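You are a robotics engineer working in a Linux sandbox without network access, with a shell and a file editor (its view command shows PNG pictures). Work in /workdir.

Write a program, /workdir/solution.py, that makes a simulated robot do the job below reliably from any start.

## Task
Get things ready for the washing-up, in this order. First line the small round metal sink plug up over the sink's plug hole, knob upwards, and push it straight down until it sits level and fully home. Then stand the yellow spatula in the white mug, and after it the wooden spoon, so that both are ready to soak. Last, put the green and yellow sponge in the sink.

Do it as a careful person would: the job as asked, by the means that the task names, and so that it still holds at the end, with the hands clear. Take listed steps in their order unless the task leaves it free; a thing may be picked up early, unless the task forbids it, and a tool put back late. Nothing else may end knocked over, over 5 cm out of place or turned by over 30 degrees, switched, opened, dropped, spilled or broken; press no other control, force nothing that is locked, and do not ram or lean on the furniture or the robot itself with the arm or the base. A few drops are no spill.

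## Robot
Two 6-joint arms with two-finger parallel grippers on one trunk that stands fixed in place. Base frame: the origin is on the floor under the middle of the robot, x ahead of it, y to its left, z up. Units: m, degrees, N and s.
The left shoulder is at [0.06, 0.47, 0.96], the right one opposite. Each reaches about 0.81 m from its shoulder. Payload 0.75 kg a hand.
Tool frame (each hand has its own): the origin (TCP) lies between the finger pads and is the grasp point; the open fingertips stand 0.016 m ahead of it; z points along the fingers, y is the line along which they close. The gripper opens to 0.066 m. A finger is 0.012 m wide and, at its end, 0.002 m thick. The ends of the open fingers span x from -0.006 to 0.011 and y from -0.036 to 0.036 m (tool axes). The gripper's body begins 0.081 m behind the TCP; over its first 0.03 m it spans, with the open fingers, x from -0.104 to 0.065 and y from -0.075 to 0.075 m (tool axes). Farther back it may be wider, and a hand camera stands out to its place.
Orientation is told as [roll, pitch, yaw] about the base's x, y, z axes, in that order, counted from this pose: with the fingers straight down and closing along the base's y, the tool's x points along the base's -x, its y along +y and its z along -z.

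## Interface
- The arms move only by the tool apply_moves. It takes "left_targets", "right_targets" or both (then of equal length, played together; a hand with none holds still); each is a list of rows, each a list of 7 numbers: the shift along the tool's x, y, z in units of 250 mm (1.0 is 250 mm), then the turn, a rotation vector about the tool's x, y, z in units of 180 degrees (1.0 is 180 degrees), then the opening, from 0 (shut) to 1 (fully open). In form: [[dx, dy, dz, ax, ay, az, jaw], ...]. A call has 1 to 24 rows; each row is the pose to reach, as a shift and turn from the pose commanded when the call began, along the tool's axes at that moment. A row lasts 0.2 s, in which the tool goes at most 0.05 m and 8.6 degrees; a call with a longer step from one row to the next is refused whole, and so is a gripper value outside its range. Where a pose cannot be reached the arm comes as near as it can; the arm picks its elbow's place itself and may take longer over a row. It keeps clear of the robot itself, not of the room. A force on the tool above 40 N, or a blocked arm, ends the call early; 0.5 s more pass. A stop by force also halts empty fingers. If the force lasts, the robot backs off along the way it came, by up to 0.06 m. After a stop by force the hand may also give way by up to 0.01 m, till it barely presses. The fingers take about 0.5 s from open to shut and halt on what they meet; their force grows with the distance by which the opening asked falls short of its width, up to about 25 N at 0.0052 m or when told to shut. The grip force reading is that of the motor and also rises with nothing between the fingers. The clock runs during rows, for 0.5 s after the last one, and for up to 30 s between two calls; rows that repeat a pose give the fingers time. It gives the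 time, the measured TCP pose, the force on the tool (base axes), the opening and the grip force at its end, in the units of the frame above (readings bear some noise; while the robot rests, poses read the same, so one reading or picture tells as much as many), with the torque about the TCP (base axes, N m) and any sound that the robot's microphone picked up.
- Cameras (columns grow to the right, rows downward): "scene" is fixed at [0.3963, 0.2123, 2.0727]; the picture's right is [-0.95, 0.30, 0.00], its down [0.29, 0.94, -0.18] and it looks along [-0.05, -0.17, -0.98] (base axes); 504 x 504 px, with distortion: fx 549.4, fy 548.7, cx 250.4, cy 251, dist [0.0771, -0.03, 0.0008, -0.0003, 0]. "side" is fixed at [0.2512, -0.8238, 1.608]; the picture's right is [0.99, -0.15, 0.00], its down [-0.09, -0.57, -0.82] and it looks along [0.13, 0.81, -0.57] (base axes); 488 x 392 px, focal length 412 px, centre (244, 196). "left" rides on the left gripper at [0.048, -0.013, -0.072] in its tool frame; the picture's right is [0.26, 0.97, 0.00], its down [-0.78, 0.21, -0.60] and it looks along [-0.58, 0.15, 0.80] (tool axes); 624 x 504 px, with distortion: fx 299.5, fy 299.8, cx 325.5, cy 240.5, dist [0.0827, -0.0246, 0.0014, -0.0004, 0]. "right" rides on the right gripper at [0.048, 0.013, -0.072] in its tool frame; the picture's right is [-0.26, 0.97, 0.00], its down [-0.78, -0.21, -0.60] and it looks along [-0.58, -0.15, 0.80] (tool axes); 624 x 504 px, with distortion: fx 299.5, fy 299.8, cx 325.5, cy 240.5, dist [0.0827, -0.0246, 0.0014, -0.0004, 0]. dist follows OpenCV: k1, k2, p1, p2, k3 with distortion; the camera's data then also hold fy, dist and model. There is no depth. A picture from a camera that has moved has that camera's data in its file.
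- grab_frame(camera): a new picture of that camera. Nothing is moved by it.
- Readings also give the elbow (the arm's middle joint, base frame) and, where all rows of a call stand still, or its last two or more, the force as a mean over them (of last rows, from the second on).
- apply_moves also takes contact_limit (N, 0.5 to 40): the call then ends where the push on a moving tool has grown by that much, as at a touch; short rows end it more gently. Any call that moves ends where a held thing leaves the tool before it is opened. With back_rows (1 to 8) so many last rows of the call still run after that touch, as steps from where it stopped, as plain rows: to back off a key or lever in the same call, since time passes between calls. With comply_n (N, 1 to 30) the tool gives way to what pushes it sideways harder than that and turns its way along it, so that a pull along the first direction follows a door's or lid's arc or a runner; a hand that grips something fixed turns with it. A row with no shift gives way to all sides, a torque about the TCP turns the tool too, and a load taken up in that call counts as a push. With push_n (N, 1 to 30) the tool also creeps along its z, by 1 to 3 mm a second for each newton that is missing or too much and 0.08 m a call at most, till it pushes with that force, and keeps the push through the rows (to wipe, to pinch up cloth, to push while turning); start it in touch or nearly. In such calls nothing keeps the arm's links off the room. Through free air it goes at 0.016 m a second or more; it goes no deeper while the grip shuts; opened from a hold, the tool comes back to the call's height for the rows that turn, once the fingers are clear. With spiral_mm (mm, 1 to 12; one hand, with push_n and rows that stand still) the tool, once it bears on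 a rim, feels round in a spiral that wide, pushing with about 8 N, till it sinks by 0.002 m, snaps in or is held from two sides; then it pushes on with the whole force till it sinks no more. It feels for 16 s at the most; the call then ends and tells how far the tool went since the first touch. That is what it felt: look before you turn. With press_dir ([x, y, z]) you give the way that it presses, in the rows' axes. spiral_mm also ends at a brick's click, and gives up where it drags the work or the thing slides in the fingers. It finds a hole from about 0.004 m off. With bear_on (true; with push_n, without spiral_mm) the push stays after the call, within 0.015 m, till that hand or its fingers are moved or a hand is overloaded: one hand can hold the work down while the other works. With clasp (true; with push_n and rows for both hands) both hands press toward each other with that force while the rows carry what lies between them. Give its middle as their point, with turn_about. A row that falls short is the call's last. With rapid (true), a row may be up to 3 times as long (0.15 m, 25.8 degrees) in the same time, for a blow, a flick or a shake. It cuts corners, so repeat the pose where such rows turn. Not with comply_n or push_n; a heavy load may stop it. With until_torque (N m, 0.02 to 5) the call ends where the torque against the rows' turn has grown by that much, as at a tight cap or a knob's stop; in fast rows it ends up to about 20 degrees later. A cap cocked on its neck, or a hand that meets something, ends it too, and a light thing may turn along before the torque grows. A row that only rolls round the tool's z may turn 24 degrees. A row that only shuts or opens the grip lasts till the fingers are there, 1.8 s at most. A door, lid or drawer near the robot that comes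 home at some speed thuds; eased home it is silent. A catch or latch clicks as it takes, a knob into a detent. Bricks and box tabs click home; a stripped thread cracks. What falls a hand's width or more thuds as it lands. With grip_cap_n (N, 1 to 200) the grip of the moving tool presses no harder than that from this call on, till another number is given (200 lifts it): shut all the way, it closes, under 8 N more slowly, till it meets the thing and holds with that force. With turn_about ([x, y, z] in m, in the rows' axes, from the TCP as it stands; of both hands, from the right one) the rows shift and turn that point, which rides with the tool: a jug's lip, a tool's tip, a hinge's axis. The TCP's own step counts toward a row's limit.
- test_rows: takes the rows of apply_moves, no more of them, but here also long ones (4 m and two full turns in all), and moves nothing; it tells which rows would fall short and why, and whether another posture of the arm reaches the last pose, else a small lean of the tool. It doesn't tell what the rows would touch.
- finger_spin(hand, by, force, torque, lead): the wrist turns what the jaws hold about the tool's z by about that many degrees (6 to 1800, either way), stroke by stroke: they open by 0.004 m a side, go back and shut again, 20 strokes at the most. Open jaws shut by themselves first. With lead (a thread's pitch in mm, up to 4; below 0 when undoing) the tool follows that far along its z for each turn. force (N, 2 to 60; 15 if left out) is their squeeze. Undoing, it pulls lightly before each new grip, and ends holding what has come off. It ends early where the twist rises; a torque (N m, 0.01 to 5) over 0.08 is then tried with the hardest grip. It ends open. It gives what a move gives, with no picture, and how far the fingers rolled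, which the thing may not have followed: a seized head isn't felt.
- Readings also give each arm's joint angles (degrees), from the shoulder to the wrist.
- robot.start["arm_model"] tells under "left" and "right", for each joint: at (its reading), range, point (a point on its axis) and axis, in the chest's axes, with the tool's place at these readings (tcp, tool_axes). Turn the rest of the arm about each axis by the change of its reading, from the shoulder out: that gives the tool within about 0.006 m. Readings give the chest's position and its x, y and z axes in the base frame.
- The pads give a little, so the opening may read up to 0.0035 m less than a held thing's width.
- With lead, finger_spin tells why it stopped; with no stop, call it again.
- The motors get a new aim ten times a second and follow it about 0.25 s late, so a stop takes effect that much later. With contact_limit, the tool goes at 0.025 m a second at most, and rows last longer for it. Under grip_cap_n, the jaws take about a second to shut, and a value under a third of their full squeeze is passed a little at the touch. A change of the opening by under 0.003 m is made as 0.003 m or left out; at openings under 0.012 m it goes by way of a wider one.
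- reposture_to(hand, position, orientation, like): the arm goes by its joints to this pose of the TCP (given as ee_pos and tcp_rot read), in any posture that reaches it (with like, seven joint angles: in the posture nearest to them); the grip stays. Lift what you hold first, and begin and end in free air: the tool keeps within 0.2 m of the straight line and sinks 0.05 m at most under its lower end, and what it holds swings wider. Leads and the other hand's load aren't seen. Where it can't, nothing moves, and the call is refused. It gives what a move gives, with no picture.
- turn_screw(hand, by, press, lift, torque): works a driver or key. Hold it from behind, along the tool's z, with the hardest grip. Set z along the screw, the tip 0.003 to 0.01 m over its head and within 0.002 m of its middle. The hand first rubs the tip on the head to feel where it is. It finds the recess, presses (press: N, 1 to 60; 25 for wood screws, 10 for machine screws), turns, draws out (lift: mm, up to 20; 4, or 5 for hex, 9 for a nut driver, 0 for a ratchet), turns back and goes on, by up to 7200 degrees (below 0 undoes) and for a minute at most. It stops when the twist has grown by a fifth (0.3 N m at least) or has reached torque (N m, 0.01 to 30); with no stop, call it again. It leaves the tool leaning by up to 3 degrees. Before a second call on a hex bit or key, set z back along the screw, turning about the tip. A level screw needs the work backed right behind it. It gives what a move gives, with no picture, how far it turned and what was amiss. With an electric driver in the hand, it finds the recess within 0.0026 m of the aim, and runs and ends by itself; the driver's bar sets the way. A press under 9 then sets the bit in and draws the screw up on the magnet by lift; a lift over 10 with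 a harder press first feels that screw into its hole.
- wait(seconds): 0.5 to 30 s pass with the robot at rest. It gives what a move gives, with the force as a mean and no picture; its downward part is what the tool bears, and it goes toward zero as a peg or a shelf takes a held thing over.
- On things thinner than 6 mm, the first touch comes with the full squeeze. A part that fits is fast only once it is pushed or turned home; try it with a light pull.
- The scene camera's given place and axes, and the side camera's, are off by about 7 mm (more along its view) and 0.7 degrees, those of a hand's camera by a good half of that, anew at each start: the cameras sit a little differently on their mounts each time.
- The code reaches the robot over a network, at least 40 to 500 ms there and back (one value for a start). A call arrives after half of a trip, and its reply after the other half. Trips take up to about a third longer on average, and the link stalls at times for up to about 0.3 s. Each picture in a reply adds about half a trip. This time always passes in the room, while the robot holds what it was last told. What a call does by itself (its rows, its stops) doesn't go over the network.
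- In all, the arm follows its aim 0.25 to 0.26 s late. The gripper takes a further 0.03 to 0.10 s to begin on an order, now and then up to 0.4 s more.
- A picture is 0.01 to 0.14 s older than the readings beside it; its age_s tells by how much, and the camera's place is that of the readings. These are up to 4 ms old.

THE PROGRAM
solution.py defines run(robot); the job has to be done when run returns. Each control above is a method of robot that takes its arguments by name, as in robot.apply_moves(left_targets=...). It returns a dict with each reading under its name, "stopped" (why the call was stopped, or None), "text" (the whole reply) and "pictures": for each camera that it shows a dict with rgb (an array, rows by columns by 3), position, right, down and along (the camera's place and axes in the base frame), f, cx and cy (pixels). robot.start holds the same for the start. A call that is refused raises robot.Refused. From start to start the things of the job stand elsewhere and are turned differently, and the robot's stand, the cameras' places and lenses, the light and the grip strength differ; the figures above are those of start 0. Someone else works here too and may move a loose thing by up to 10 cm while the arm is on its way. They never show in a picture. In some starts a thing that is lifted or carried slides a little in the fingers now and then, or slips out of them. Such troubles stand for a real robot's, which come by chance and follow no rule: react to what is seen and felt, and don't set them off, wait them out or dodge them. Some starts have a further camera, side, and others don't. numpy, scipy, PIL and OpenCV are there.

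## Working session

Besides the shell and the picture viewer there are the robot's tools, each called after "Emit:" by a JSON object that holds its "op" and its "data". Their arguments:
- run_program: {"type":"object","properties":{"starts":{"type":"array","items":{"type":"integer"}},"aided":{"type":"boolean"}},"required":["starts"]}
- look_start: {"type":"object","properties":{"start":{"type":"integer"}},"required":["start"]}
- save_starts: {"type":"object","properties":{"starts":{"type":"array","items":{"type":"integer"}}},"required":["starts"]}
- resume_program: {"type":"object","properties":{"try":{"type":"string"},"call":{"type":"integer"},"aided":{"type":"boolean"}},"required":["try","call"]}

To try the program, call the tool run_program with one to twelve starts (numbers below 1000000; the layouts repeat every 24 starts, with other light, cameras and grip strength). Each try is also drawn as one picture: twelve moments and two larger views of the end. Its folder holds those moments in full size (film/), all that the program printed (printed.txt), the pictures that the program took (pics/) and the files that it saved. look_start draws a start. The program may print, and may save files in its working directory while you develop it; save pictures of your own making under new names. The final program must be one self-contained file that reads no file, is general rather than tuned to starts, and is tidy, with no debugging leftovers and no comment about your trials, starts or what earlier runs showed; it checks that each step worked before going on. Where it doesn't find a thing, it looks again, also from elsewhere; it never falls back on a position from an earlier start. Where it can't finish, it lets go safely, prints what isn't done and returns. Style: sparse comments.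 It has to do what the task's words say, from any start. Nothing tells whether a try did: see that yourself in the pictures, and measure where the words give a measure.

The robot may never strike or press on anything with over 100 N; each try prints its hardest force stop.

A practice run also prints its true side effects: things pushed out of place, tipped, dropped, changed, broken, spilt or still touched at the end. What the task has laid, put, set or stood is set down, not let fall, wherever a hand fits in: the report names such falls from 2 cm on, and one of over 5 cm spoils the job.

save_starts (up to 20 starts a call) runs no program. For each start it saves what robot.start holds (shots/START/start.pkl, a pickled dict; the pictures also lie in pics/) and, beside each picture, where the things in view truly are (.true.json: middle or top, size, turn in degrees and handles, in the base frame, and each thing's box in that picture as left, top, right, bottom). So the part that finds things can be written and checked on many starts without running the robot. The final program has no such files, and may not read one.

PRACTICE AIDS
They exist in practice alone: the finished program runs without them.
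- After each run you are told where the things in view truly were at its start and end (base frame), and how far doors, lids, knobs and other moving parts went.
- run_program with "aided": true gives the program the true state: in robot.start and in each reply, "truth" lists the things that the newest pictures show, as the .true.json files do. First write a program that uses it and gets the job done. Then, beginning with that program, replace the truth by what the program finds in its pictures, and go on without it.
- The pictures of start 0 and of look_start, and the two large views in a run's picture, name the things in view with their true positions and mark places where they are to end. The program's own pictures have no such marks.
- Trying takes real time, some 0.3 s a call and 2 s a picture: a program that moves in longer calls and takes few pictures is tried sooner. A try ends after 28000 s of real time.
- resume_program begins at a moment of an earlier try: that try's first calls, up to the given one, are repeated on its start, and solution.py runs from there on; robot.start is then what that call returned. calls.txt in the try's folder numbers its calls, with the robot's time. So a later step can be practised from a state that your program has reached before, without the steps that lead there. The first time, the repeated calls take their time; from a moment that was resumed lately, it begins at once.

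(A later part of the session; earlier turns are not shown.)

```bash
cd /workdir && cat src/b_see.py
```

```text
# ---------------------------------------------------------------- finding things

def ramp(x, low, high):
    return np.clip((x - low) / (high - low), 0, 1)


def stone_tone(view, grid):
    """The usual log colour of the worktop, against which other colours are judged."""
    plan, ok = view.plan(grid, TOP)
    ok &= cv2.erode((speckle(plan) > 0.06).astype(np.uint8), np.ones((7, 7), np.uint8)) > 0
    return np.median(np.log(blur(plan, 1.5) + 8)[ok], axis=0) if ok.sum() > 200 else None


def hues(view):
    g = np.log(blur(view.rgb, 0.6) + 8) - view.tone.astype(np.float32)
    return g[..., 0] - g[..., 1], g[..., 2] - g[..., 1], g[..., 1]


def yellow(view, shade=0.0):
    red, blue, light = hues(view)
    return ramp(-blue, 0.2, 0.6) * ramp(-red, -0.25, -0.08) * ramp(red, -0.55, -0.35) * ramp(light + shade, -0.3, 0.1)


def wooden(view, shade=0.0):
    red, blue, light = hues(view)
    return (ramp(red, 0.0, 0.09) * ramp(red - blue, 0.12, 0.32) * ramp(blue, -0.9, -0.65)
            * ramp(light + shade, -0.4, 0.1))


def green(view):
    red, blue, light = hues(view)
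    return ramp(-red, 0.25, 0.5) * ramp(-blue, -0.35, -0.15) * ramp(blue, -1.0, -0.7) * ramp(light, -1.2, -0.8)


def fit_outline(shots, outline, x0, sigma, reaches, least):
    """Moves a model until its outline lies on the edges of the shots, pairs of a view and an image.

    outline(x, view) gives points, tangents and the sense of the step. Also gives the share of the
    visible outline that fits, and the share of the outline that is visible.
    """
    x0, sigma = np.array(x0, float), np.array(sigma, float)
    x, fits, seen = x0, 0.0, 0.0
    for reach in reaches:
        edges, visible = [], []
        for view, img in shots:
            P, T, sense = outline(x, view)
            uv, n = normals(view, P, T)
            pixels = max(2.0, reach * view.K[0, 0] / norm(P.mean(0) - view.p))
            e, ok = edge_points(img, uv, n, pixels, least, sense)
            visible.append(view.sees(uv, 3) & view.sees(e, 3))
            edges.append((view, e, n, ok & visible[-1]))

        def misfit(x):
            off = [((e - view.project(outline(x, view)[0])) * n).sum(1)[ok] for view, e, n, ok in edges]
            return np.concatenate(off)

        def weighted(x):
            off, soft = misfit(x), max(0.7, pixels / 4)
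            return np.r_[np.sign(off) * soft * np.sqrt(np.log1p((off / soft) ** 2)), (x - x0) / sigma]

        visible = np.concatenate(visible)
        if sum(edge[3].sum() for edge in edges) < 8:
            return x0, 0.0, visible.mean()
        x = least_squares(weighted, x, x_scale=sigma, max_nfev=20).x
        fits, seen = (np.abs(misfit(x)) < max(1.0, pixels / 2.5)).sum() / visible.sum(), visible.mean()
    return x, fits, seen


def circles(middle, rings, R=np.eye(3), count=72):
    """The outline of rings, each a radius, a height and the sense of its step."""
    a = np.linspace(0, 2 * np.pi, count, endpoint=False)
    out, along = np.c_[np.cos(a), np.sin(a), 0 * a] @ R.T, np.c_[-np.sin(a), np.cos(a), 0 * a] @ R.T
    return (np.vstack([middle + r * out + z * R[:, 2] for r, z, _ in rings]), np.tile(along, (len(rings), 1)),
            np.repeat([ring[2] for ring in rings], count))


class Round:
    """A round thing, known by the bands in which the brightness rises (1), falls (-1) or just steps (0)."""

    step, length = 0.002, 0.1

    def __init__(self, name, height, bands, rings, least):
        self.name, self.height, self.bands, self.rings, self.least = name, height, bands, rings, least

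    def scores(self, view, grid, z):
        plan, ok = view.plan(grid, z + self.height)
        a, b = np.gradient(blur(np.log(plan.astype(np.float32).mean(2) + 12), 0.0012 / grid.step))
        size = np.hypot(a, b) + 13 * grid.step
        a, b = a / size * ok, b / size * ok
        h = int(0.05 / grid.step)
        i, j = np.mgrid[-h:h + 1, -h:h + 1]
        r, t = np.hypot(i, j) * grid.step, np.arctan2(j, i)
        signed, plain = np.zeros(r.shape), np.zeros(r.shape)
        for inner, outer, sense, weight in self.bands:
            w = ramp(r, inner - grid.step, inner) * ramp(-r, -outer - grid.step, -outer)
            signed += w / w.sum() * weight * sense
            plain += w / w.sum() * weight * (sense == 0)
        parts = ((a, signed * np.cos(t)), (b, signed * np.sin(t)),
                 (a * a - b * b, plain * np.cos(2 * t)), (2 * a * b, plain * np.sin(2 * t)))
        return sum(cv2.filter2D(f, -1, k.astype(np.float32), borderType=cv2.BORDER_CONSTANT) for f, k in parts)

    def search(self, view, grid, z, allowed=True, angle=0.0):
        """Score and foot of the best match; the heading is only passed on."""
        score = np.where(allowed, self.scores(view, grid, z), -1)
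        ij = np.unravel_index(score.argmax(), score.shape)
        return float(score[ij]), at(grid.place(ij), z), angle

    def refine(self, view, p, angle, slack):
        p, fits, seen = fit_outline([(view, np.log(view.grey + 12))], lambda x, _: circles(x, self.rings), p,
                                    [0.01, 0.01, slack], (0.004, 0.002, 0.001), 0.025)
        return p, angle, fits, seen


class Plug(Round):
    PROFILE = [(0.0334, 0.0047, 0), (0.0268, 0.008, 0), (0.0098, 0.021, 0)]

    def balls(self, foot, R):
        return np.array([[*(foot + R @ (0.026 * heading(a) + 0.008 * UP)), 0.008] for a in rad(np.arange(0, 360, 45))])

    def match(self, view, p, span):
        """Score and foot of the place near p where rim, crease and knob lie best along edges."""
        down, right = np.gradient(np.log(view.grey + 12))
        P, T, _ = circles(p, self.PROFILE, count=48)
        n = normals(view, P, T)[1]
        shifts = Grid((-span, -span), (span, span), 0.0007).points(0).reshape(-1, 3)
        uv = view.project(P + shifts[:, None])
        a, b = sample(right, uv), sample(down, uv)
        across, along = a * n[:, 0] + b * n[:, 1], a * n[:, 1] - b * n[:, 0]
        score = ((across ** 2 - along ** 2) / (a * a + b * b + 0.02 ** 2) * view.sees(uv)).mean(1)
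        return float(score.max()), p + shifts[score.argmax()]

    def search(self, view, grid, z, allowed=True, angle=0.0):
        score, found = np.where(allowed, self.scores(view, grid, z), -1).astype(np.float32), []
        for _ in range(4):
            i, j = np.unravel_index(score.argmax(), score.shape)
            fine, p = self.match(view, at(grid.place((i, j)), z), 0.008)
            found.append(((float(score[i, j]) + fine) / 2, p, angle))
            cv2.circle(score, (int(j), int(i)), int(0.015 / grid.step), -1, -1)
        return max(found, key=lambda f: f[0])


class Long:
    """A flat lying thing, known by its colour and by its half width along its length, head first."""

    step = 0.003

    def __init__(self, name, height, thick, colour, table, least):
        self.name, self.height, self.thick, self.colour, self.least = name, height, thick, colour, least
        self.s, self.half = np.array(table, float).T / 1000
        self.length = self.s[-1]

    def width(self, s):
        return np.interp(s, self.s, self.half)

    def template(self, angle, step):
        h = int((self.length / 2 + 0.025) / step)
        i, j = np.mgrid[-h:h + 1, -h:h + 1] * step
        s = self.length / 2 - (i * np.cos(angle) + j * np.sin(angle))
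        out = np.maximum(np.abs(j * np.cos(angle) - i * np.sin(angle)) - self.width(s),
                         np.maximum(-s, s - self.length))
        weight = np.minimum(1, 0.012 / self.width(s))
        inside, around = ramp(-out, 0, step) * weight, ramp(out, step, 2 * step) * ramp(-out, -0.014, -0.011)
        return (inside / inside.sum()).astype(np.float32), (around / around.sum()).astype(np.float32)

    def search(self, view, grid, z, allowed=True, angle=None):
        """Score, middle of the foot and heading of the head of the best match, near the angle if given."""
        plan, ok = view.plan(grid, z + self.height, self.colour(view))
        within, without = (plan - 0.4) * ok, (plan - 0.6) * ok

        def best(angles):
            found = []
            for a in angles:
                inside, around = self.template(a, grid.step)
                score = np.where(allowed, cv2.filter2D(within, -1, inside, borderType=cv2.BORDER_CONSTANT)
                                 - 0.67 * cv2.filter2D(without, -1, around, borderType=cv2.BORDER_CONSTANT), -1)
                ij = np.unravel_index(score.argmax(), score.shape)
                found.append((float(score[ij]), at(grid.place(ij), z), float(wrap(a))))
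            return max(found, key=lambda f: f[0])

        if angle is not None:
            return best(angle + rad(np.arange(-6, 6.1, 1)))
        angle = best(rad(np.arange(0, 360, 5)))[2]
        return best([angle + rad(a + b) for a in (0, 180) for b in np.arange(-3, 3.1, 1)])

    def axis(self, middle, R, s):
        return middle + np.multiply.outer(self.length / 2 - s, R[:, 0])

    def side(self, middle, R, view, s):
        """From the axis to the edge as the view sees it; R's x points to the head, its z is across the flat."""
        _, y, z = unit(cross(view.p - middle, R[:, 0])) @ R
        a, b = self.width(s), np.full(len(s), self.thick)
        return np.c_[0 * a, a * a * y, b * b * z] @ R.T / np.hypot(a * y, b * z)[:, None]

    def outline(self, middle, R, view):
        s, ends = np.linspace(0.003, self.length - 0.003, int(self.length / 0.004)), np.array([0, self.length])
        axis = self.axis(middle, R, s)
        side, ahead, behind, cap = (self.side(middle, R, view, t) for t in (s, s + 0.001, s - 0.001, ends))
        slope = (ahead - behind) / 0.002
        caps = self.axis(middle, R, ends)[:, None] + cap[:, None] * np.linspace(-0.8, 0.8, 11)[:, None]
        T = np.r_[slope - R[:, 0], slope + R[:, 0], np.repeat(cap * [[1], [-1]], 11, 0)]
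        return np.r_[axis + side, axis - side, caps[0], caps[1]], unit(T), -1

    def refine(self, view, p, angle, slack):
        x, fits, seen = fit_outline([(view, self.colour(view))],
                                    lambda x, v: self.outline(x[:3] + self.height * UP, rz(x[3]), v),
                                    np.r_[p, angle], [0.01, 0.01, slack, 0.1], (0.005, 0.003, 0.002), 0.08)
        return x[:3], x[3], fits, seen

    def balls(self, middle, R):
        s = np.linspace(0.6 * self.half.max(), self.length - max(0.008, 0.6 * self.half[-1]), int(self.length / 0.02))
        return np.c_[self.axis(middle, R, s), self.width(s)]

    def in_air(self, view, middle, R, pivot):
        """Middle, axes and score of the thing where it may have slid and swung about the pivot."""
        img = self.colour(view, 0.8)

        def moved(x):
            E = turn(R @ x[3:])
            return pivot + E @ (middle + R @ x[:3] - pivot), E @ R

        soft, s = blur(img, 1.0), np.arange(0.002, self.length, 0.004)
        beyond = np.r_[-np.arange(0.004, 0.03, 0.002), self.length + np.arange(0.004, 0.03, 0.002)]
        weight = np.r_[np.ones(2 * len(s)), -np.ones(2 * len(s) + len(beyond))] / (2 * len(s))
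        slides, depths = np.meshgrid(np.arange(-0.044, 0.045, 0.004), np.arange(-0.006, 0.007, 0.002))
        shifts = np.c_[slides.ravel(), 0 * slides.ravel(), depths.ravel()]
        found = []
        for swing in rad(np.arange(-45, 45.1, 1.0)):
            p, E = moved(np.r_[0, 0, 0, 0, swing, 0])
            axis, side = self.axis(p, E, s), self.side(p, E, view, s)
            out = side + 0.005 * unit(side)
            P = np.r_[axis + 0.6 * side, axis - 0.6 * side, axis + out, axis - out, self.axis(p, E, beyond)]
            uv = view.project(P + (shifts @ E.T)[:, None])
            score = (sample(soft, uv) * view.sees(uv)) @ weight - 0.6 * norm(shifts, axis=1)
            found.append((float(score.max()), np.r_[shifts[score.argmax()], 0, swing, 0]))
        score, x = max(found, key=lambda f: f[0])
        x = fit_outline([(view, img)], lambda x, v: self.outline(*moved(x), v), x,
                        [0.005, 0.0002, 0.001, 0.03, 0.05, 0.002], (0.004, 0.002), 0.08)[0]
        return (*moved(x * [1, 0, 1, 0, 1, 0]), score)

    def in_mug(self, views, mug):
        """Middle, axes and score of the best match among the ways it can stand in the mug."""
        disc = Grid((-0.032, -0.032), (0.033, 0.033), 0.004).points(0).reshape(-1, 3)
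        disc = disc[norm(disc, axis=1) < 0.033]
        tips = np.repeat(at(mug, BOTTOM) + disc, len(disc), 0)
        ups = unit(np.tile(at(mug, RIM) + disc, (len(disc), 1)) - tips)
        P = tips[:, None] + ups[:, None] * np.linspace(0.11, self.length - 0.03, 10)[:, None]
        total, count = 0, 0
        for view in views:
            uv = view.project(P)
            seen, img = view.sees(uv), self.colour(view, 0.8)
            total += (sample(np.minimum(1, 1.3 * blur(img, 1.0)), uv) * seen).sum(1)
            count += seen.sum(1)
        score = total / np.maximum(count, 8 * len(views))
        k = score.argmax()
        z = unit(cross(cross(UP, ups[k] + [1e-6, 0, 0]), ups[k]))
        return tips[k] + ups[k] * self.length / 2, np.c_[-ups[k], cross(ups[k], z), z], float(score[k])


def handle_side(view, p):
    """The heading of the handle of the mug that stands at p."""
    angles = rad(np.arange(0, 360, 6))
    along = np.array([heading(a) for a in angles])[:, None]
    line = p + 0.075 * UP + along * np.linspace(0.052, 0.07, 6)[:, None]
    middle, a, b = (np.log(sample(view.grey, view.project(line + t * cross(UP, along))) + 12)
                    for t in (0, 0.015, -0.015))
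    return angles[(middle.min(1) - (a + b).mean(1) / 2 + 0.5 * middle.mean(1)).argmax()]


HOLE = Round("plug hole", 0.0, [(0.019, 0.021, -1, 0.33), (0.028, 0.030, 1, 0.33), (0.044, 0.047, 1, 0.33)],
             [(0.0449, 0.0, 1)], 0.35)
PLUG = Plug("plug", 0.005, [(0.008, 0.013, 1, 0.25), (0.026, 0.034, -1, 0.45), (0.026, 0.035, 0, 0.6)],
            [(0.0334, 0.0047, 0)], 0.35)
MUG = Round("mug", 0.095, [(0.033, 0.035, 1, 0.4), (0.040, 0.042, -1, 0.4), (0.033, 0.042, 0, 0.3)],
            [(0.0353, 0.095, 1), (0.040, 0.095, -1)], 0.38)
SPATULA = Long("spatula", 0.0035, 0.0025, yellow, [(0, 16), (6, 22), (63, 22), (68, 16), (69, 8), (174, 6),
                                                   (179, 11), (189, 15), (199, 11), (204, 3)], 0.5)
SPOON = Long("spoon", 0.007, 0.0055, wooden, [(0, 3), (4, 10), (12, 17), (26, 22.5), (43, 24.5), (60, 22.5),
                                              (74, 17), (82, 10), (88, 6), (299, 6)], 0.55)
SPONGE = Long("sponge", 0.032, 0.0005, green, [(0, 30.5), (91, 30.5)], 0.5)
```

```bash
cd /workdir && cat src/c_room.py src/d_job.py
```

```text
# ---------------------------------------------------------------- keeping clear of the room

# Balls (x, y, z, radius) that cover the shut finger on the tool's +y side, and the rest of the hand.
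FINGER_BALLS = np.array([[3, 1, 9, 6], [2, 6, -4, 11], [0, 9, -20, 14], [10, 15, -42, 13], [-14, 15, -42, 13],
                         [10, 20, -62, 14], [-18, 20, -62, 14]]) / 1000
HAND_BALLS = np.array([[x, y, -88, 20] for x in (-17, 6) for y in (-58, -30, 0, 30, 58)]
                      + [[52, -11, -86, 20], [52, 11, -86, 20], [35, 0, -115, 22], [-55, 0, -125, 25],
                         [-95, -12, -118, 36], [-95, 12, -118, 36], [-8, 0, -135, 40], [-8, 0, -190, 46]]) / 1000
# The tap and the kettle as upright posts (x, y from the plug hole, radius, foot, top).
FITTINGS = np.array([[0.02, 0, 0.02, 1.11, 1.22], [0.06, 0, 0.03, 1.19, 1.28], [0.13, 0, 0.05, 1.19, 1.28],
                     [0.2, 0, 0.06, 0.9, 1.24], [0.047, 0.476, 0.092, 0.9, 0.96], [0.047, 0.476, 0.078, 0.9, 1.16],
                     [0.047, 0.375, 0.032, 0.9, 1.15], [-0.05, 0.423, 0.02, 0.9, 0.96]])


class Room:
    def __init__(self, hole):
        self.hole = hole
        self.loose = {}

    def inset(self, P):
        """How far points lie inside the sink's walls, seen from above."""
        x, y = P[..., 0] - self.hole[0], P[..., 1] - self.hole[1]
        return np.minimum(np.minimum(x + 0.205, 0.135 - x), 0.168 - np.abs(y))

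    def on_top(self, P):
        d = P - self.hole
        return (d[..., 0] > -0.35) & (d[..., 1] < 0.62) & (self.inset(P) < 0)

    def above(self, balls):
        """Clearance from the worktop, the sink and the wall cupboards."""
        P, r = balls[:, :3], balls[:, 3]
        inset, z = self.inset(P), P[:, 2]
        d = np.where(inset > 0, np.minimum(np.hypot(inset, np.maximum(z - TOP, 0)), z - FLOOR), z - TOP)
        cupboard = np.maximum(self.hole[0] - 0.1 - P[:, 0], 1.38 - z)
        return (np.minimum(d, cupboard) - r).min()

    def beside(self, balls, but=()):
        """Clearance from what stands on the worktop."""
        posts = np.vstack([FITTINGS + np.r_[self.hole[:2], 0, 0, 0]]
                          + [posts for thing, posts in self.loose.items() if thing not in but])
        out = norm(balls[:, None, :2] - posts[:, :2], axis=-1) - posts[:, 2]
        over = np.maximum(balls[:, None, 2] - posts[:, 4], posts[:, 3] - balls[:, None, 2])
        d = np.hypot(np.maximum(out, 0), np.maximum(over, 0)) + np.minimum(np.maximum(out, over), 0)
        return (d - balls[:, None, 3]).min()


def placed(balls, p, R):
    return np.c_[p + balls[:, :3] @ R.T, balls[:, 3]]


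def body(arm, q, width):
    """The balls of the fingers, and those of the hand and the forearm."""
    p, R = arm.pose(q)
    elbow, wrist = arm.chain(q)[3][2:4]
    finger = FINGER_BALLS + [0, width / 2, 0, 0]
    forearm = np.c_[elbow + (wrist - elbow) * np.linspace(0, 1, 8)[:, None], np.full(8, 0.035)]
    return placed(np.vstack([finger, finger * [1, -1, 1, 1]]), p, R), np.vstack([placed(HAND_BALLS, p, R), forearm])


# ---------------------------------------------------------------- looking and moving about

class Work:
    """Looking for things and moving among them."""

    def __init__(self, robot):
        self.robot = robot
        self.shared = {"reading": robot.start}
        self.left, self.right = Arm(robot, "left", self.shared), Arm(robot, "right", self.shared)
        self.places = {}
        self.room = None
        self.tone = None

    def other(self, arm):
        return self.right if arm is self.left else self.left

    def gauge(self, arm, but=(), coming=()):
        """A function that gives the clearance of the arm and its load, also from the other's coming postures."""
        width, other = arm.read("width"), self.other(arm)
        others = np.vstack([np.vstack(body(other, q, other.read("width")) + (other.load(q),))
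                            for q in (other.q, *coming)])

        def clearance(q):
            balls = np.vstack(body(arm, q, width) + (arm.load(q),))
            apart = (norm(balls[:, None, :3] - others[:, :3], axis=-1) - balls[:, 3:] - others[:, 3]).min()
            return min(self.room.above(balls), self.room.beside(balls, but), apart - 0.02)

        return clearance

    def route(self, arm, p, R):
        """The way to a pose with the most room, and by how much it falls short of enough."""
        clearance = self.gauge(arm)
        q0, q1 = arm.q, arm.solve(p, R)
        p0, R0 = arm.pose(q0)
        enough = 0.03 if arm.fixes else 0.055
        ends = clearance(q0) - 0.003, clearance(q1) - 0.003
        best = None, -1.0
        for rise, fall, draw in sorted(product((0, 0.06, 0.13, 0.21), (0, 0.06, 0.13, 0.21), (0, 0.6)), key=sum):
            a, b = (P + h * (UP - draw * unit(at(P - arm.shoulder, 0))) for P, h in ((p0, rise), (p, fall)))
            path = [q0] + (arm.line(a, R0, (p0, R0)) if rise else [])
            path += arm.arc(arm.solve(b, R), path[-1]) + (arm.line(p, R, (b, R)) if fall else [])
            if (min(map(arm.spare, path)) < min(0, arm.spare(q0)) - 0.01
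                    or np.abs(np.diff(path, axis=0)).max() > rad(25)):
                continue
            gone = np.cumsum(np.r_[0, norm(np.diff([arm.chain(q)[0] for q in path], axis=0), axis=1)])
            need = np.minimum(enough, np.minimum(ends[0] + 0.25 * gone, ends[1] + 0.25 * (gone[-1] - gone)))
            margin = 0.0
            for q, n in zip(path, need):
                margin = min(margin, clearance(q) - n)
                if margin < best[1]:
                    break
            if margin > best[1]:
                best = path[1:], margin
            if margin >= 0:
                break
        return best

    def travel(self, arm, p, R, tol=None):
        """Goes to a pose round what stands in the way; ends early if the load is lost."""
        laden = arm.holds()
        for _ in range(3):
            path, margin = self.route(arm, p, R)
            if margin < -0.02:
                break
            stop = arm.follow(path) or (tol and arm.settle(p, R, tol))
            if not stop or laden != arm.holds():
                return
        raise Trouble("no clear way for the " + arm.hand + " arm")

    def park(self, arm):
        p, R = np.array([0.24, 0.52 * arm.side, 1.12]), aim(0)
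        if norm(arm.pose()[0] - p) < 0.03:
            return
        if self.room:
            self.travel(arm, p, R)
        else:
            arm.follow(arm.arc(arm.solve(p, R)))

    def vantages(self, arm, target, turns, tilts, distances, off=22, coming=()):
        """Free poses from which the hand's camera has the target so many degrees off the fingers' direction."""
        clearance = self.gauge(arm, coming=coming)
        for distance, tilt, yaw in product(distances, tilts, turns):
            R = aim(bearing(target - arm.shoulder) + rad(yaw), rad(tilt))
            p = target - R @ (distance * ry(rad(-off))[:, 2] + [0.048, 0, -0.072])
            q = arm.solve(p, R)
            if arm.spare(q) > 0.1 and clearance(q) > (0.03 if arm.fixes else 0.06):
                yield p, R, q

    def overview(self):
        view = View(self.robot.grab_frame(camera="scene")["pictures"]["scene"])
        view.tone = self.tone
        for arm in (self.left, self.right):
            for ball in np.vstack(body(arm, arm.q, arm.read("width"))):
                u, v = view.project(ball[:3])
                cv2.circle(view.free, (int(u), int(v)), int(ball[3] * view.K[0, 0] / norm(ball[:3] - view.p)), 0, -1)
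        return view

    def stone(self):
        return Grid(self.room.hole + [-0.33, 0.21, 0], self.room.hole + [0.1, 0.6, 0], 0.002)

    def look(self, arm, fix=True):
        view = arm.look(fix)
        if arm.tone is None:
            arm.tone = stone_tone(view, self.stone())
        view.tone = self.tone if arm.tone is None else arm.tone
        return view

    def begin(self):
        for arm in (self.left, self.right):
            self.park(arm)
        for _ in range(3):
            self.left.call("wait", seconds=0.5)
            scene = self.shared["scene"] = self.overview()
            score, p, _ = HOLE.search(scene, Grid((0.35, -0.6), (0.9, 0.25), 0.002), FLOOR)
            if score > HOLE.least:
                break
        else:
            raise Trouble("the plug hole is not to be seen")
        self.room = Room(HOLE.refine(scene, p, 0, 0.0002)[0])
        self.tone = scene.tone = stone_tone(scene, self.stone())
        for thing in (MUG, SPONGE, SPATULA, SPOON, PLUG):
            self.spot(thing, scene)

    def calibrate(self, arm, count):
        """Learns the errors of the arm's readings from views of the open worktop."""
        target = at(self.room.hole + [-0.24, 0.3 if arm is self.right else 0.42, 0], TOP)
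        tried = []
        for _ in range(count + 3):
            poses = [v for v in self.vantages(arm, target, (0, 35, -35, 70, -70), (15, 0, 30, 45), (0.27, 0.34))
                     if all(norm(v[2] - q) > 0.1 for q in tried)]
            if len(arm.fixes) >= count or not poses:
                break
            p, R, q = max(poses, key=lambda v: arm.doubt(v[2]).trace()) if arm.fixes else poses[0]
            tried.append(q)
            self.travel(arm, p, R)
            self.look(arm)
        if len(arm.fixes) < 2:
            raise Trouble("the " + arm.hand + " camera can't be tied to the scene")

    def note(self, thing, p, angle):
        self.places[thing] = p, angle
        if thing is MUG:
            handle = [[*(p + r * heading(angle))[:2], 0.012, TOP, TOP + 0.085] for r in (0.05, 0.066)]
            posts = [[p[0], p[1], 0.041, TOP, RIM]] + handle
        elif thing is PLUG:
            posts = [[p[0], p[1], 0.034, p[2], p[2] + 0.01], [p[0], p[1], 0.01, p[2], p[2] + 0.028]]
        else:
            top = p[2] + thing.height + thing.thick + 0.003
            posts = [[x, y, r, p[2], top] for x, y, _, r in thing.balls(p, rz(angle))]
        self.room.loose[thing] = np.array(posts)

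    def forget(self, thing):
        self.places.pop(thing, None)
        self.room.loose.pop(thing, None)

    def spot(self, thing, view, near=None):
        """Looks for a thing in one view, round a place or anywhere on the worktop and in the sink."""
        hole, span = self.room.hole, thing.length / 2 + 0.02
        if near is None:
            grid = Grid(hole + [-0.36 - span, -0.55, 0], hole + [0.25, 0.62 + span, 0], thing.step)
        else:
            grid = Grid(near - 0.14 - span, near + 0.14 + span, thing.step)
        P, found = grid.points(0), []
        close = np.ones(grid.shape, bool) if near is None else norm(P - at(near, 0), axis=-1) < 0.14
        if thing is PLUG:
            close &= norm(P - at(hole, 0), axis=-1) > 0.015
            if MUG in self.places:
                close &= norm(P - at(self.places[MUG][0], 0), axis=-1) > 0.06
        for z, allowed in ((TOP, self.room.on_top(P)), (FLOOR, self.room.inset(P) > 0.01)):
            if (allowed & close).any() and (near is None or abs(near[2] - z) < 0.05):
                found.append(thing.search(view, grid, z, allowed & close))
        score, p, angle = max(found, key=lambda f: f[0], default=(0, None, None))
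        if score < thing.least:
            return False
        fine, turned, fits, seen = thing.refine(view, p, angle, 0.0002)
        if seen < 0.7:
            return False
        if norm(fine - p) < 0.012 and fits > 0.3:
            p, angle = fine, turned
        self.note(thing, p, handle_side(view, p) if thing is MUG else angle)
        return True

    def confirm(self, thing, view, slack=0.001):
        """Measures a thing anew where it was last seen; part of it may be hidden."""
        old, angle = self.places[thing]
        span = thing.length / 2 + 0.045
        grid = Grid(old - span, old + span, 0.002)
        score, p, angle = thing.search(view, grid, old[2], norm(grid.points(old[2]) - old, axis=-1) < 0.02, angle)
        fine, angle, fits, seen = thing.refine(view, p, angle, slack)
        if score < 0.85 * thing.least * max(seen, 0.6) or fits < 0.3 or norm(fine - p) > 0.012:
            return False
        self.note(thing, fine, angle)
        return True

    def find(self, thing, arm):
        """Looks for a thing from above, then with the arms out of the way, then with a hand's camera."""
        for parked in (False, True):
            if parked:
                self.park(self.other(arm))
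                self.park(arm)
            scene = self.overview()
            if thing in self.places and self.spot(thing, scene, self.places[thing][0]):
                return
            if parked and self.spot(thing, scene):
                return
        eye = self.other(arm) if arm.holds() else arm
        eye.grip(OPEN)
        for x, y, z in ((-0.22, 0.3, TOP), (-0.22, 0.5, TOP), (-0.28, 0.1, TOP), (-0.28, -0.12, TOP), (-0.05, 0, FLOOR)):
            target = at(self.room.hole + [x, y, 0], z)
            pose = next(self.vantages(eye, target, (0, 30, -30), (15, 30, 45), (0.34, 0.4)), None)
            if pose:
                self.travel(eye, *pose[:2])
                if self.spot(thing, self.look(eye)):
                    return
        raise Trouble("the " + thing.name + " is not to be seen")
```

```bash
cd /workdir && cat src/e_steps.py src/dev.py
```

```text
# ---------------------------------------------------------------- the job

TIP = np.array([0.0034, 0, 0.016])
PAD = np.array([0.0027, 0, 0.009])
TRIES = 7
# Where along it a utensil is best held, and its tip's offset and its lean in the mug, away from the hand.
STANCE = {SPATULA: (0.14, 0.005, rad(11)), SPOON: (0.17, -0.008, rad(-10))}
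WIDTHS = {PLUG: (0.014, 0.024), SPATULA: (0.006, 0.019), SPOON: (0.006, 0.016), SPONGE: (0.006, 0.063)}


class Grasp:
    """The tool's pose in the axes of a lying thing, and the thing's pose in the tool's once it is held."""

    def __init__(self, cost, p, R, opening, way, middle, axes):
        self.cost, self.p, self.R, self.opening, self.way = cost, p, R, opening, way
        self.held = R.T @ (middle - p), R.T @ axes

    def pose(self, foot, angle, back=0.0):
        return foot + rz(angle) @ (self.p + back * self.way), rz(angle) @ self.R


def handle_grasps(thing):
    best = STANCE[thing][0]
    for step, tilt, skew, opening in product(range(-3, 3), (24, 16, 8, 0), (0, 7, -7, 14, -14), (0.036, 0.027)):
        spot = (thing.length / 2 - best - 0.012 * step) * heading(0)
        R, axes = aim(rad(skew), rad(tilt)), rz(rad(skew))
        cost = 0.6 * abs(step) + abs(tilt - 22) / 10 + abs(skew) / 5 + (opening < 0.03)
        yield Grasp(cost, spot + 0.005 * np.sin(rad(tilt)) * UP - R @ TIP, R, opening, UP,
                    spot - axes @ spot + thing.height * UP, axes)


def sponge_grasps():
    for flip, tilt, along in product((0, np.pi), (12, 4, 22), (0, 0.012, -0.012)):
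        R = aim(flip, rad(tilt))
        yield Grasp(abs(tilt - 12) / 8 + abs(along) / 0.008, along * heading(0) + 0.008 * UP - R @ TIP, R, OPEN, UP,
                    0.0165 * UP, rz(flip))


def upright(thing, held, tip, side, lean):
    """The tool's pose that has a utensil head down, leaning toward the heading side."""
    x = -np.cos(lean) * UP - np.sin(lean) * heading(side)
    z = np.sin(lean) * UP - np.cos(lean) * heading(side)
    R = np.c_[x, cross(z, x), z] @ held[1].T
    return tip - x * thing.length / 2 - R @ held[0], R


class Job(Work):
    def __init__(self, robot):
        super().__init__(robot)
        self.leaning = None

    # ---- picking up

    def choose(self, arm, thing, grasps, usable):
        """The cheapest usable grasp, where a lack of room costs too."""
        rated = []
        for grasp in grasps:
            p, R = grasp.pose(*self.places[thing])
            q = arm.solve(p, R)
            spare = min(arm.spare(q), arm.spare(arm.solve(*grasp.pose(*self.places[thing], 0.065))))
            if spare < 0.01:
                continue
            fingers, rest = body(arm, q, grasp.opening)
            room = min(self.room.beside(fingers, (thing,)) + 0.012, self.room.beside(rest, (thing,)),
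                       self.room.above(rest))
            if thing in STANCE:
                swung = thing.balls(p + R @ grasp.held[0], R @ grasp.held[1])
                room = min(room, self.room.beside(swung, (thing,)) + 0.018)
            rated.append((grasp.cost + max(0, 0.02 - room) / 0.003 + max(0, 0.3 - spare) / 0.3, room, grasp))
        for _, room, grasp in sorted(rated, key=lambda r: r[0]):
            if room > -0.004 and usable(grasp):
                return grasp
        raise Trouble("there is no room to take hold of the " + thing.name)

    def pick(self, arm, thing, grasps, usable, heights):
        """Closes in on a thing, looking anew at each height, takes it and lifts it."""
        grasp = self.choose(arm, thing, grasps, usable)
        arm.grip(grasp.opening)
        for height in heights:
            far, old = height == heights[0], self.places[thing]
            if far:
                while height > 0.065 and arm.spare(arm.solve(*grasp.pose(*old, height))) < 0.01:
                    height -= 0.005
                self.travel(arm, *grasp.pose(*old, height))
            elif arm.go(*grasp.pose(*old, height), 0.7, 0.003):
                return False
            view = self.look(arm, far and old[0][2] > TOP - 0.05)
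            if not self.confirm(thing, view, 0.003 if thing is PLUG else 0.001):
                self.spot(thing, view, old[0])
                return False
        p, R = grasp.pose(*self.places[thing])
        stop = arm.go(*grasp.pose(*self.places[thing], heights[-1] / 3), 0.6, 0.0015)
        for _ in range(3):
            stop = stop or arm.go(p - 0.001 * UP, R, 0.4)
            if stop or arm.pose()[0][2] < p[2] + 0.001:
                break
        if stop or not WIDTHS[thing][0] < arm.grip(0) < WIDTHS[thing][1]:
            arm.grip(grasp.opening)
            arm.shift(0.08 * UP, 0.6)
            return False
        arm.thing, arm.held, arm.taken = thing, grasp.held, (p, R)
        self.room.loose.pop(thing)
        arm.shift(0.04 * UP, 0.5)
        return arm.holds()

    # ---- the plug

    def seat_pose(self, arm, hole):
        """The tool's axes over the hole: as upright as the arm's reach allows."""
        for tilt in range(12, 52, 2):
            R = aim(bearing(hole - arm.shoulder), rad(tilt))
            if arm.solve(hole + 0.022 * UP - R @ PAD, R)[2] > rad(52):
                break
        return R, rad(tilt)

    def knob_grasps(self, arm, tilt):
        for yaw in (0, 20, -20, 45, -45):
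            R = aim(bearing(self.places[PLUG][0] - arm.shoulder) + rad(yaw), tilt)
            yield Grasp(abs(yaw) / 20, 0.022 * UP - R @ PAD, R, 0.056, -R[:, 2], np.zeros(3), np.eye(3))

    def plug_offset(self, view, hole):
        """The hole's place, and the plug's offset from it if the plug covers it."""
        hole, _, fits, _ = HOLE.refine(view, hole, 0, 0.002)
        score, p = PLUG.match(view, hole, 0.016)
        return hole, p - hole if score > 0.2 and fits > 0.4 else None

    def seat(self, arm, R):
        hole, level = self.room.hole, R @ arm.held[1]
        back = -heading(bearing(hole - arm.shoulder))
        aside = 0.05 * UP + 0.085 * R[:, 1] + 0.03 * back
        self.travel(arm, hole - R @ arm.held[0] + aside, R, 0.004)
        if not arm.holds():
            return False
        view = self.look(arm, False)
        score, p, _ = HOLE.search(view, Grid(hole - 0.08, hole + 0.08, 0.0015), FLOOR)
        if score > HOLE.least and norm(p - hole) < 0.02:
            hole = HOLE.refine(view, p, 0, 0.004)[0]
        p = PLUG.match(view, view.tool_p + view.tool_R @ arm.held[0], 0.008)[1]
        arm.held = view.tool_R.T @ (PLUG.refine(view, p, 0, 0.003)[0] - view.tool_p), R.T @ level
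        goal = hole - R @ arm.held[0]
        arm.go(goal + 0.04 * UP, R, 0.7)
        arm.go(goal + 0.012 * UP, R, 0.6, 0.0015)
        for _ in range(6):
            arm.go(goal - 0.002 * UP, R, 0.4)
            if not arm.holds():
                return False
            hole, off = self.plug_offset(self.look(arm, False), hole)
            if off is None or norm(off) < 0.002:
                break
            goal = at(arm.pose()[0] - off, goal[2])
            arm.go(goal + 0.005 * UP, R, 0.4, 0.0015)
        reach = norm((hole - arm.shoulder)[:2])
        push = 0.08 * reach ** 2 * unit(0.25 * back - UP)
        if not arm.nudge(push, (0.1, 0.25, 0.4, 0.55, 0.7, 0.85, 1, 1, 1, 1, 1)):
            arm.nudge(-push - 0.015 * reach * unit(push), (0.15, 0.4, 0.65, 0.85, 1))
        arm.lead = np.zeros(6)
        arm.grip(0.056)
        self.note(PLUG, hole, 0.0)
        arm.shift(-0.06 * R[:, 2], 0.6)
        return True

    def plug(self):
        arm = self.right
        self.calibrate(arm, 4)
        R, tilt = self.seat_pose(arm, self.room.hole)
        near = False
        for _ in range(TRIES):
            if not near:
                self.find(PLUG, arm)
            heights = (0.06,) if near else (0.14, 0.06)
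            near = False
            if self.pick(arm, PLUG, self.knob_grasps(arm, tilt), bool, heights) and self.seat(arm, R):
                hole, off = self.plug_offset(self.look(arm, False), self.places[PLUG][0])
                if off is not None:
                    self.note(PLUG, hole + off, 0.0)
                    if norm(off) < 0.003:
                        return
                    near = True
        raise Trouble("the plug is not home")

    # ---- the utensils

    def stages(self, thing, held, side):
        """The tool's poses over the mug, inside its rim and on its bottom."""
        _, off, lean = STANCE[thing]
        tip = self.places[MUG][0] + off * heading(side)
        return [upright(thing, held, at(tip, z), side, a)
                for z, a in ((RIM + 0.03, 0), (RIM - 0.035, 0), (BOTTOM - 0.001, lean))]

    def postures(self, thing, held, side):
        poses = self.stages(thing, held, side)
        p, R = poses[-1]
        return [self.left.solve(*pose) for pose in poses + [(p - 0.07 * R[:, 2], R)]]

    def side_for(self, thing, held):
        """The heading along which the hand has most room to come to the mug, or None."""
        arm, rated = self.left, []
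        ahead = bearing(self.places[MUG][0] - arm.shoulder)
        for yaw in (25, 35, 45, 60, 75, -25, -35, -50):
            side = ahead + rad(yaw)
            postures = self.postures(thing, held, side)
            balls = np.vstack([np.vstack(body(arm, q, 0.04)) for q in postures])
            room = min(self.room.above(balls), self.room.beside(balls, (thing,)))
            if room > 0.006 and min(map(arm.spare, postures)) > 0.03:
                askew = abs(wrap(side - self.leaning)) if thing is SPOON and self.leaning is not None else 0
                rated.append((abs(yaw - 30) / 40 + max(0, 0.025 - room) / 0.008 + askew, side))
        return min(rated)[1] if rated else None

    def watch(self, coming):
        """Brings the right camera to where it has the mug and what is above it in view."""
        pose = next(self.vantages(self.right, at(self.places[MUG][0], 1.07), (10, 25, -10, 40), (45, 52, 38),
                                  (0.33, 0.38, 0.44), 12, coming), None)
        if pose is None:
            raise Trouble("there is no place from which to watch the mug")
        self.right.grip(OPEN)
        self.travel(self.right, *pose[:2])

    def mask_mug(self, view):
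        view.hide(circles(self.places[MUG][0], [(0.042, 0, 0), (0.042, 0.095, 0)])[0])
        return view

    def insert(self, thing):
        arm = self.left
        self.spot(MUG, self.overview(), self.places[MUG][0])
        side = self.side_for(thing, arm.held)
        if side is None:
            return False
        self.travel(arm, *self.stages(thing, arm.held, side)[0])
        if not arm.holds():
            return False
        self.look(arm)
        self.watch(self.postures(thing, arm.held, side))
        for stage, tries in enumerate((5, 3, 3)):
            for count in range(tries):
                if stage or count:
                    arm.go(*self.stages(thing, arm.held, side)[stage], 0.4, 0.002 if stage < 2 else None)
                view = self.look(self.right)
                if not arm.holds():
                    return False
                if stage == 0 and not self.confirm(MUG, view) and not self.spot(MUG, view, self.places[MUG][0]):
                    return False
                p, R = arm.pose()
                middle, axes, score = thing.in_air(self.mask_mug(view), p + R @ arm.held[0], R @ arm.held[1], p + R @ TIP)
                if score < 0.25:
                    if stage == 0:
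                        return False
                    break
                arm.held = R.T @ (middle - p), R.T @ axes
                goal, E = self.stages(thing, arm.held, side)[stage]
                off = thing.axis(middle, axes, 0.0) - thing.axis(goal + E @ arm.held[0], E @ arm.held[1], 0.0)
                near = off[2] < 0.005 if stage == 2 else norm(off[:2]) < 0.004
                if near and norm(turn_of(E @ R.T)) < rad(6):
                    break
        arm.grip(0.045)
        self.forget(thing)
        arm.shift(-0.07 * arm.pose()[1][:, 2], 0.5)
        return True

    def stands(self, thing, views):
        mug = self.places[MUG][0]
        middle, axes, score = thing.in_mug([self.mask_mug(view) for view in views], mug)
        if score < 0.55:
            return False
        self.room.loose[thing] = np.array([[x, y, r + 0.008, z - 0.015, z + 0.015]
                                           for x, y, z, r in thing.balls(middle, axes) if z > RIM])
        if thing is SPATULA:
            self.leaning = bearing(thing.axis(middle, axes, 0.12) - mug)
        return True

    def stand(self, thing):
        arm = self.left
        self.park(self.right)
        self.calibrate(arm, 3)
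        for _ in range(TRIES):
            self.park(self.right)
            self.find(thing, arm)
            self.find(MUG, arm)
            if self.pick(arm, thing, handle_grasps(thing), lambda g: self.side_for(thing, g.held) is not None,
                         (0.12, 0.036)) and self.insert(thing):
                arm.grip(OPEN)
                if self.stands(thing, [self.look(self.right), self.look(arm), self.overview()]):
                    return
            self.put_back(arm)
        raise Trouble("the " + thing.name + " does not stand in the mug")

    # ---- the sponge

    def spot_in_sink(self, arm, held):
        """The tool's pose that sets the sponge on the sink's floor, clear of the plug and the walls."""
        rated = []
        for x, y, yaw in product((-0.115, -0.1, -0.085, -0.07), (-0.08, -0.055, -0.03, 0.03, 0.055, 0.08), (0, 25, -25)):
            foot = at(self.room.hole + [x, y, 0], FLOOR)
            R = rz(bearing(foot - arm.shoulder) + rad(yaw)) @ held[1].T
            p = foot + 0.0165 * UP - R @ held[0]
            q = arm.solve(p, R)
            if np.hypot(x, y) > 0.108 and arm.spare(q) > 0.1:
                rest = body(arm, q, OPEN)[1]
                rated.append((min(self.room.above(rest), self.room.beside(rest)) - abs(yaw) / 5000, p, R))
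        room, p, R = max(rated, key=lambda r: r[0], default=(0, None, None))
        return (p, R) if room > 0.01 else None

    def sponge(self):
        arm = self.right
        self.park(self.left)
        for _ in range(TRIES):
            self.find(SPONGE, arm)
            if self.pick(arm, SPONGE, sponge_grasps(), lambda g: self.spot_in_sink(arm, g.held), (0.13, 0.06, 0.033)):
                p, R = self.spot_in_sink(arm, arm.held)
                self.travel(arm, p + 0.04 * UP, R)
                if arm.holds():
                    arm.go(p - 0.002 * UP, R, 0.4)
                if arm.holds():
                    arm.grip(OPEN)
                    self.note(SPONGE, at(p + R @ arm.held[0], FLOOR), bearing(R @ arm.held[1][:, 0]))
                    arm.go(p + 0.1 * UP, R, 0.6)
                    self.park(arm)
                    self.find(SPONGE, arm)
                    if self.places[SPONGE][0][2] < TOP - 0.05:
                        return
        raise Trouble("the sponge is not in the sink")

    # ---- giving up

    def put_back(self, arm):
        if arm.holds():
            p, R = arm.taken
            self.travel(arm, p + 0.04 * UP, R)
            arm.go(p, R, 0.4)
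            arm.grip(min(OPEN, arm.read("width") + 0.025))
            arm.shift(0.08 * UP, 0.6)

    def leave(self):
        for arm in (self.right, self.left):
            try:
                self.put_back(arm)
                self.park(arm)
            except (Trouble, self.robot.Refused) as trouble:
                print("The", arm.hand, "arm stays where it is:", trouble)


def run(robot):
    job = Job(robot)
    steps = [("plug in the plug hole", job.plug), ("spatula in the mug", lambda: job.stand(SPATULA)),
             ("wooden spoon in the mug", lambda: job.stand(SPOON)), ("sponge in the sink", job.sponge)]
    try:
        job.begin()
        while steps:
            steps[0][1]()
            steps.pop(0)
    except (Trouble, robot.Refused) as trouble:
        print("Stopped:", trouble)
    job.leave()
    print("Not done: " + ", ".join(name for name, _ in steps) if steps else "All done.")

# ---- dev hooks
import pickle as _pk, os as _os, time as _time
np.set_printoptions(precision=4, suppress=True, linewidth=200)
_LOG=open('log.txt','w'); _VIEWS=[]; _W=[]
def log(*a): print(*a,file=_LOG,flush=True)
def keep(tag,v):
    d=dict(v.__dict__); d.pop('grey',None); d['free']=np.packbits(d['free']>0.5); d['tag']=tag; d['rgb']=cv2.imencode('.png',v.rgb)[1]
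    _pk.dump(d,open(f'view_{len(_VIEWS):03d}.pkl','wb')); _VIEWS.append(tag); return len(_VIEWS)-1
def _truth(r):
    for t in r.get('truth') or []:
        if t['name'] in ('plug','spatula','wooden spoon','sponge','mug'):
            k=(tuple(t['centre']),t.get('yaw'),t.get('tilt'))
            if _TR.get(t['name'])!=k: _TR[t['name']]=k; log('      TRUE',t['name'],*k)
_TR={}
_look=Work.look
def _look2(self,arm,*a,**k):
    p0,R0=arm.pose(); v=_look(self,arm,*a,**k); v.q=arm.q; v.other=self.other(arm).pose(); v.held=(self.left.held,self.right.held); v.places={t.name:p for t,p in self.places.items()}; v.width=arm.read('width')
    log('  view',keep(arm.hand,v),arm.hand,'t',self.shared['reading']['time'],'' if arm.mounted else 'UNMOUNTED','fixed',v.fixed,'tcp',v.tool_p,'innov',np.round((v.tool_p-p0)*1000,1),np.round(np.degrees(turn_of(v.tool_R@R0.T)),1)); return v
Work.look=_look2
_ov=Work.overview
def _ov2(self):
    if not _W:
        _W.append(self); g=self.robot.grab_frame
        def g2(**k): r=g(**k); _truth(r); return r
        try: self.robot.grab_frame=g2
        except Exception: pass
    v=_ov(self); v.places={t.name:p for t,p in self.places.items()}; log('  view',keep('scene',v),'scene'); return v
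Work.overview=_ov2
_follow=Arm.follow
_MV=[]
def _follow2(self,path,*a,**k):
    path=list(path); q0=self.q; s=_follow(self,path,*a,**k); _MV.append(dict(hand=self.hand,q0=q0,goal=path[-1],n=len(path),q=self.q,F=self.read('contact_force'),T=self.read('ft_torque'),stop=s,t=self.shared['reading']['time'],shoulder=self.shoulder)); _pk.dump(_MV,open('mv.pkl','wb')); p,R=self.chain(path[-1])[:2]; p1,R1=self.chain(self.q)[:2]
    log('    mv',self.hand[0],self.shared['reading']['time'],'n',len(path),'to',np.round(self.pose()[0],4),'err',np.round((p1-p)*1000,1),'%.1f'%np.degrees(norm(turn_of(R1@R.T))),'q',np.degrees(self.q).round().astype(int),'F',np.round(self.read('contact_force')).astype(int),'w',self.read('width'),s or '')
    return s
Arm.follow=_follow2
_call=Arm.call
def _call2(self,name,**a):
    r=_call(self,name,**a)
    for l in r.get('text','').split('\n'):
        if not l.startswith(('time','left','right','chest','truth','stops so far','(the force','force is')) and l.strip(): log('      |',l[:200])
    if r.get('stopped'): log('  STOP',self.hand,r['time'],r['stopped'])
    return r
Arm.call=_call2
def _wrap(cls,name,fmt):
    f=getattr(cls,name)
    def g(self,*a,**k):
        r=f(self,*a,**k); log('  ',name,fmt(self,a,r)); return r
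    setattr(cls,name,g)
_deg=lambda a:'%.0f'%np.degrees(a) if a is not None else None
for _c in (Round,Plug,Long):
    _wrap(_c,'search',lambda s,a,r:'%s %.2f %s %s'%(s.name,r[0],r[1],_deg(r[2])))
for _c in (Round,Long):
    _wrap(_c,'refine',lambda s,a,r:'%s %s %s fits %.2f seen %.2f'%(s.name,r[0],_deg(r[1]),r[2],r[3]))
_wrap(Long,'in_air',lambda s,a,r:'%s %.2f tip %s up %s moved %s %.1f'%(s.name,r[2],s.axis(r[0],r[1],0.),-r[1][:,0],np.round(a[2].T@(r[0]-a[1])*1000,1),np.degrees(turn_of(a[2].T@r[1])[1])))
_wrap(Long,'in_mug',lambda s,a,r:'%s %.2f tip %s lean %.0f toward %.0f'%(s.name,r[2],np.round((s.axis(r[0],r[1],0.)-a[1])*1000),np.degrees(np.arccos(-r[1][2,0])),np.degrees(bearing(-r[1][:,0]))))
_wrap(Arm,'grip',lambda s,a,r:'%s %s -> %s force %s'%(s.hand,a,r,s.read('grip_force')))
_wrap(Arm,'nudge',lambda s,a,r:'%s F %s at %s'%(a[0],s.read('contact_force'),s.pose()[0]) if norm(a[0]) else '')
_wrap(Job,'choose',lambda s,a,r:'%s cost %.1f p %s tilt %.0f yaw %.0f open %s'%(a[1].name,r.cost,r.p,np.degrees(np.arccos(-r.R[2,2])),np.degrees(bearing(r.R[:,1])-np.pi/2),r.opening))
_wrap(Job,'plug_offset',lambda s,a,r:'%s %s'%(r[0],None if r[1] is None else np.round(r[1]*1000,1)))
_wrap(Work,'route',lambda s,a,r:'%s margin %.3f'%(a[0].hand,r[1]))
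for _n in ('pick','seat','insert','stands','confirm','spot'):
    _wrap(Job,_n,lambda s,a,r:'=> %s'%r if r else '=> FAILED')
```

```bash
cd /workdir && cat vw.py vw2.py off.py; ls runs/011_start2 runs/011_start2/* | head -80
```

```text
import sys,pickle,glob; sys.path.insert(0,'src')
from a_core import *
np.set_printoptions(precision=4,suppress=True,linewidth=200)
def load(f,cls=View):
    d=pickle.load(open(f,'rb')); v=cls.__new__(cls); v.__dict__.update(d)
    if v.rgb.ndim<3: v.rgb=cv2.imdecode(v.rgb,1); v.free=np.unpackbits(v.free)[:v.h*v.w].reshape(v.h,v.w)
    v.free=v.free.astype(np.float32); v.grey=blur(v.rgb.mean(2),0.7); return v
def views(run,cls=View): return [load(f,cls) for f in sorted(glob.glob(f'runs/{run}/view_*.pkl'))]
def sheet(ims,cols,out='v/a.png',scale=1,labels=None):
    ims=[cv2.resize(i,None,fx=scale,fy=scale,interpolation=cv2.INTER_AREA if scale<1 else cv2.INTER_CUBIC) if scale!=1 else i for i in ims]
    h=max(i.shape[0] for i in ims); w=max(i.shape[1] for i in ims); rows=(len(ims)+cols-1)//cols
    M=np.zeros((rows*h,cols*w,3),np.uint8)
    for k,i in enumerate(ims):
        r,c=divmod(k,cols); M[r*h:r*h+i.shape[0],c*w:c*w+i.shape[1]]=i
        if labels is not None: cv2.putText(M,str(labels[k]),(c*w+3,r*h+14),0,0.5,(0,255,255),1)
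    cv2.imwrite(out,M[...,::-1])
def ortho(v,o,ex,ey,xr,yr,res,g=0.01,gam=1.0):
    xs=np.arange(xr[0],xr[1],res); ys=np.arange(yr[0],yr[1],res); X,Y=np.meshgrid(xs,ys)
    P=np.array(o)+X[...,None]*np.array(ex)+Y[...,None]*np.array(ey)
    im=cv2.remap(v.rgb,v.project(P).astype(np.float32),None,cv2.INTER_CUBIC); im=((im/255)**gam*255).astype(np.uint8); o2=im.copy()
    for k in range(int(np.ceil(xr[0]/g)),int(xr[1]/g)+1):
        c=int(round((k*g-xr[0])/res)); cv2.line(o2,(c,0),(c,len(ys)),(0,0,255) if k else (255,0,0)); 
        if k%2==0: cv2.putText(im,str(round(k*g*1000)),(c+1,10),0,0.35,(255,0,255))
    for k in range(int(np.ceil(yr[0]/g)),int(yr[1]/g)+1):
        c=int(round((k*g-yr[0])/res)); cv2.line(o2,(0,c),(len(xs),c),(0,0,255) if k else (255,0,0))
        if k%2==0: cv2.putText(im,str(round(k*g*1000)),(0,c-1),0,0.35,(255,0,255))
    return cv2.addWeighted(im,0.75,o2,0.25,0)
import json
def shot(s,cam='scene',cls=View):
    st=pickle.load(open(f'shots/{s}/start.pkl','rb')); v=cls(st['pictures'][cam]); T={}
    for c in ('side','left','right','scene'):
        try: T.update({t['name']:t for t in json.load(open(f'shots/{s}/pics/000_{c}.true.json'))['things']})
        except FileNotFoundError: pass
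    return v,T
def pos(t): return np.array(t.get('centre',t.get('top')))
from vw import *
import vw
exec(open('src/b_see.py').read())
def overlay(v,P,size=400,pad=1.25,col=(255,0,255)):
    uv=v.project(P); c=(uv.max(0)+uv.min(0))/2; h=(uv.max(0)-uv.min(0)).max()/2*pad; k=size/2/h
    im=cv2.warpAffine(v.rgb,np.array([[k,0,size/2-c[0]*k],[0,k,size/2-c[1]*k]]),(size,size),flags=cv2.INTER_CUBIC)
    for u in (uv-c)*k+size/2: cv2.circle(im,(int(round(u[0])),int(round(u[1]))),1,col,-1)
    return im
def pts(K,p,a,v): return circles(p,K.rings)[0] if isinstance(K,Round) else K.outline(p+K.height*UP,rz(a),v)[0]
import sys,pickle,json,types,os
import numpy as np
np.set_printoptions(precision=4,suppress=True,linewidth=220)
exec(''.join(open(f'src/{f}.py').read() for f in ('a_core','b_see','c_room','d_job','e_steps') if os.path.exists(f'src/{f}.py')))
L=pickle.load(open('lay.pkl','rb'))
class Fake:
    def __init__(s,st): s.start=st
def setq(W,arm,q):
    r=W.shared['reading']; r[arm.hand+'_joint angles']=list(np.insert(np.degrees(q*arm.sign),2,0)); r[arm.hand+'_ee_pos']=arm.chain(q)[0]
def world(s,cls=None):
    st=dict(pickle.load(open(f'shots/{s}/start.pkl','rb'))); W=(cls or Work)(Fake(st)); W.room=Room(L[s]['hole'])
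    for th in (MUG,SPONGE,SPATULA,SPOON,PLUG): W.note(th,*L[s][th.name])
    for a in (W.left,W.right): setq(W,a,a.solve(np.array([0.24,0.52*a.side,1.12]),aim(0)))
    return W
runs/011_start2/calls.txt
runs/011_start2/film.png
runs/011_start2/log.txt
runs/011_start2/mv.pkl
runs/011_start2/printed.txt
runs/011_start2/solution.py
runs/011_start2/view_000.pkl
runs/011_start2/view_001.pkl
runs/011_start2/view_002.pkl
runs/011_start2/view_003.pkl
runs/011_start2/view_004.pkl
runs/011_start2/view_005.pkl
runs/011_start2/view_006.pkl
runs/011_start2/view_007.pkl
runs/011_start2/view_008.pkl
runs/011_start2/view_009.pkl
runs/011_start2/view_010.pkl
runs/011_start2/view_011.pkl
runs/011_start2/view_012.pkl
runs/011_start2/view_013.pkl
runs/011_start2/view_014.pkl
runs/011_start2/view_015.pkl
runs/011_start2/view_016.pkl
runs/011_start2/view_017.pkl
runs/011_start2/view_018.pkl
runs/011_start2/view_019.pkl

runs/011_start2:
calls.txt
film
film.png
log.txt
mv.pkl
pics
printed.txt
solution.py
view_000.pkl
view_001.pkl
view_002.pkl
view_003.pkl
view_004.pkl
view_005.pkl
view_006.pkl
view_007.pkl
view_008.pkl
view_009.pkl
view_010.pkl
view_011.pkl
view_012.pkl
view_013.pkl
view_014.pkl
view_015.pkl
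view_016.pkl
view_017.pkl
view_018.pkl
view_019.pkl

runs/011_start2/film:
00_0s.png
01_8s.png
02_30s.png
03_36s.png
04_46s.png
05_65s.png
06_76s.png
07_93s.png
08_104s.png
09_118s.png
10_138s.png
11_143s.png

runs/011_start2/pics:
000_left.json
000_left.png
000_right.json
000_right.png
000_scene.json
000_scene.png
000_side.json
000_side.png
```

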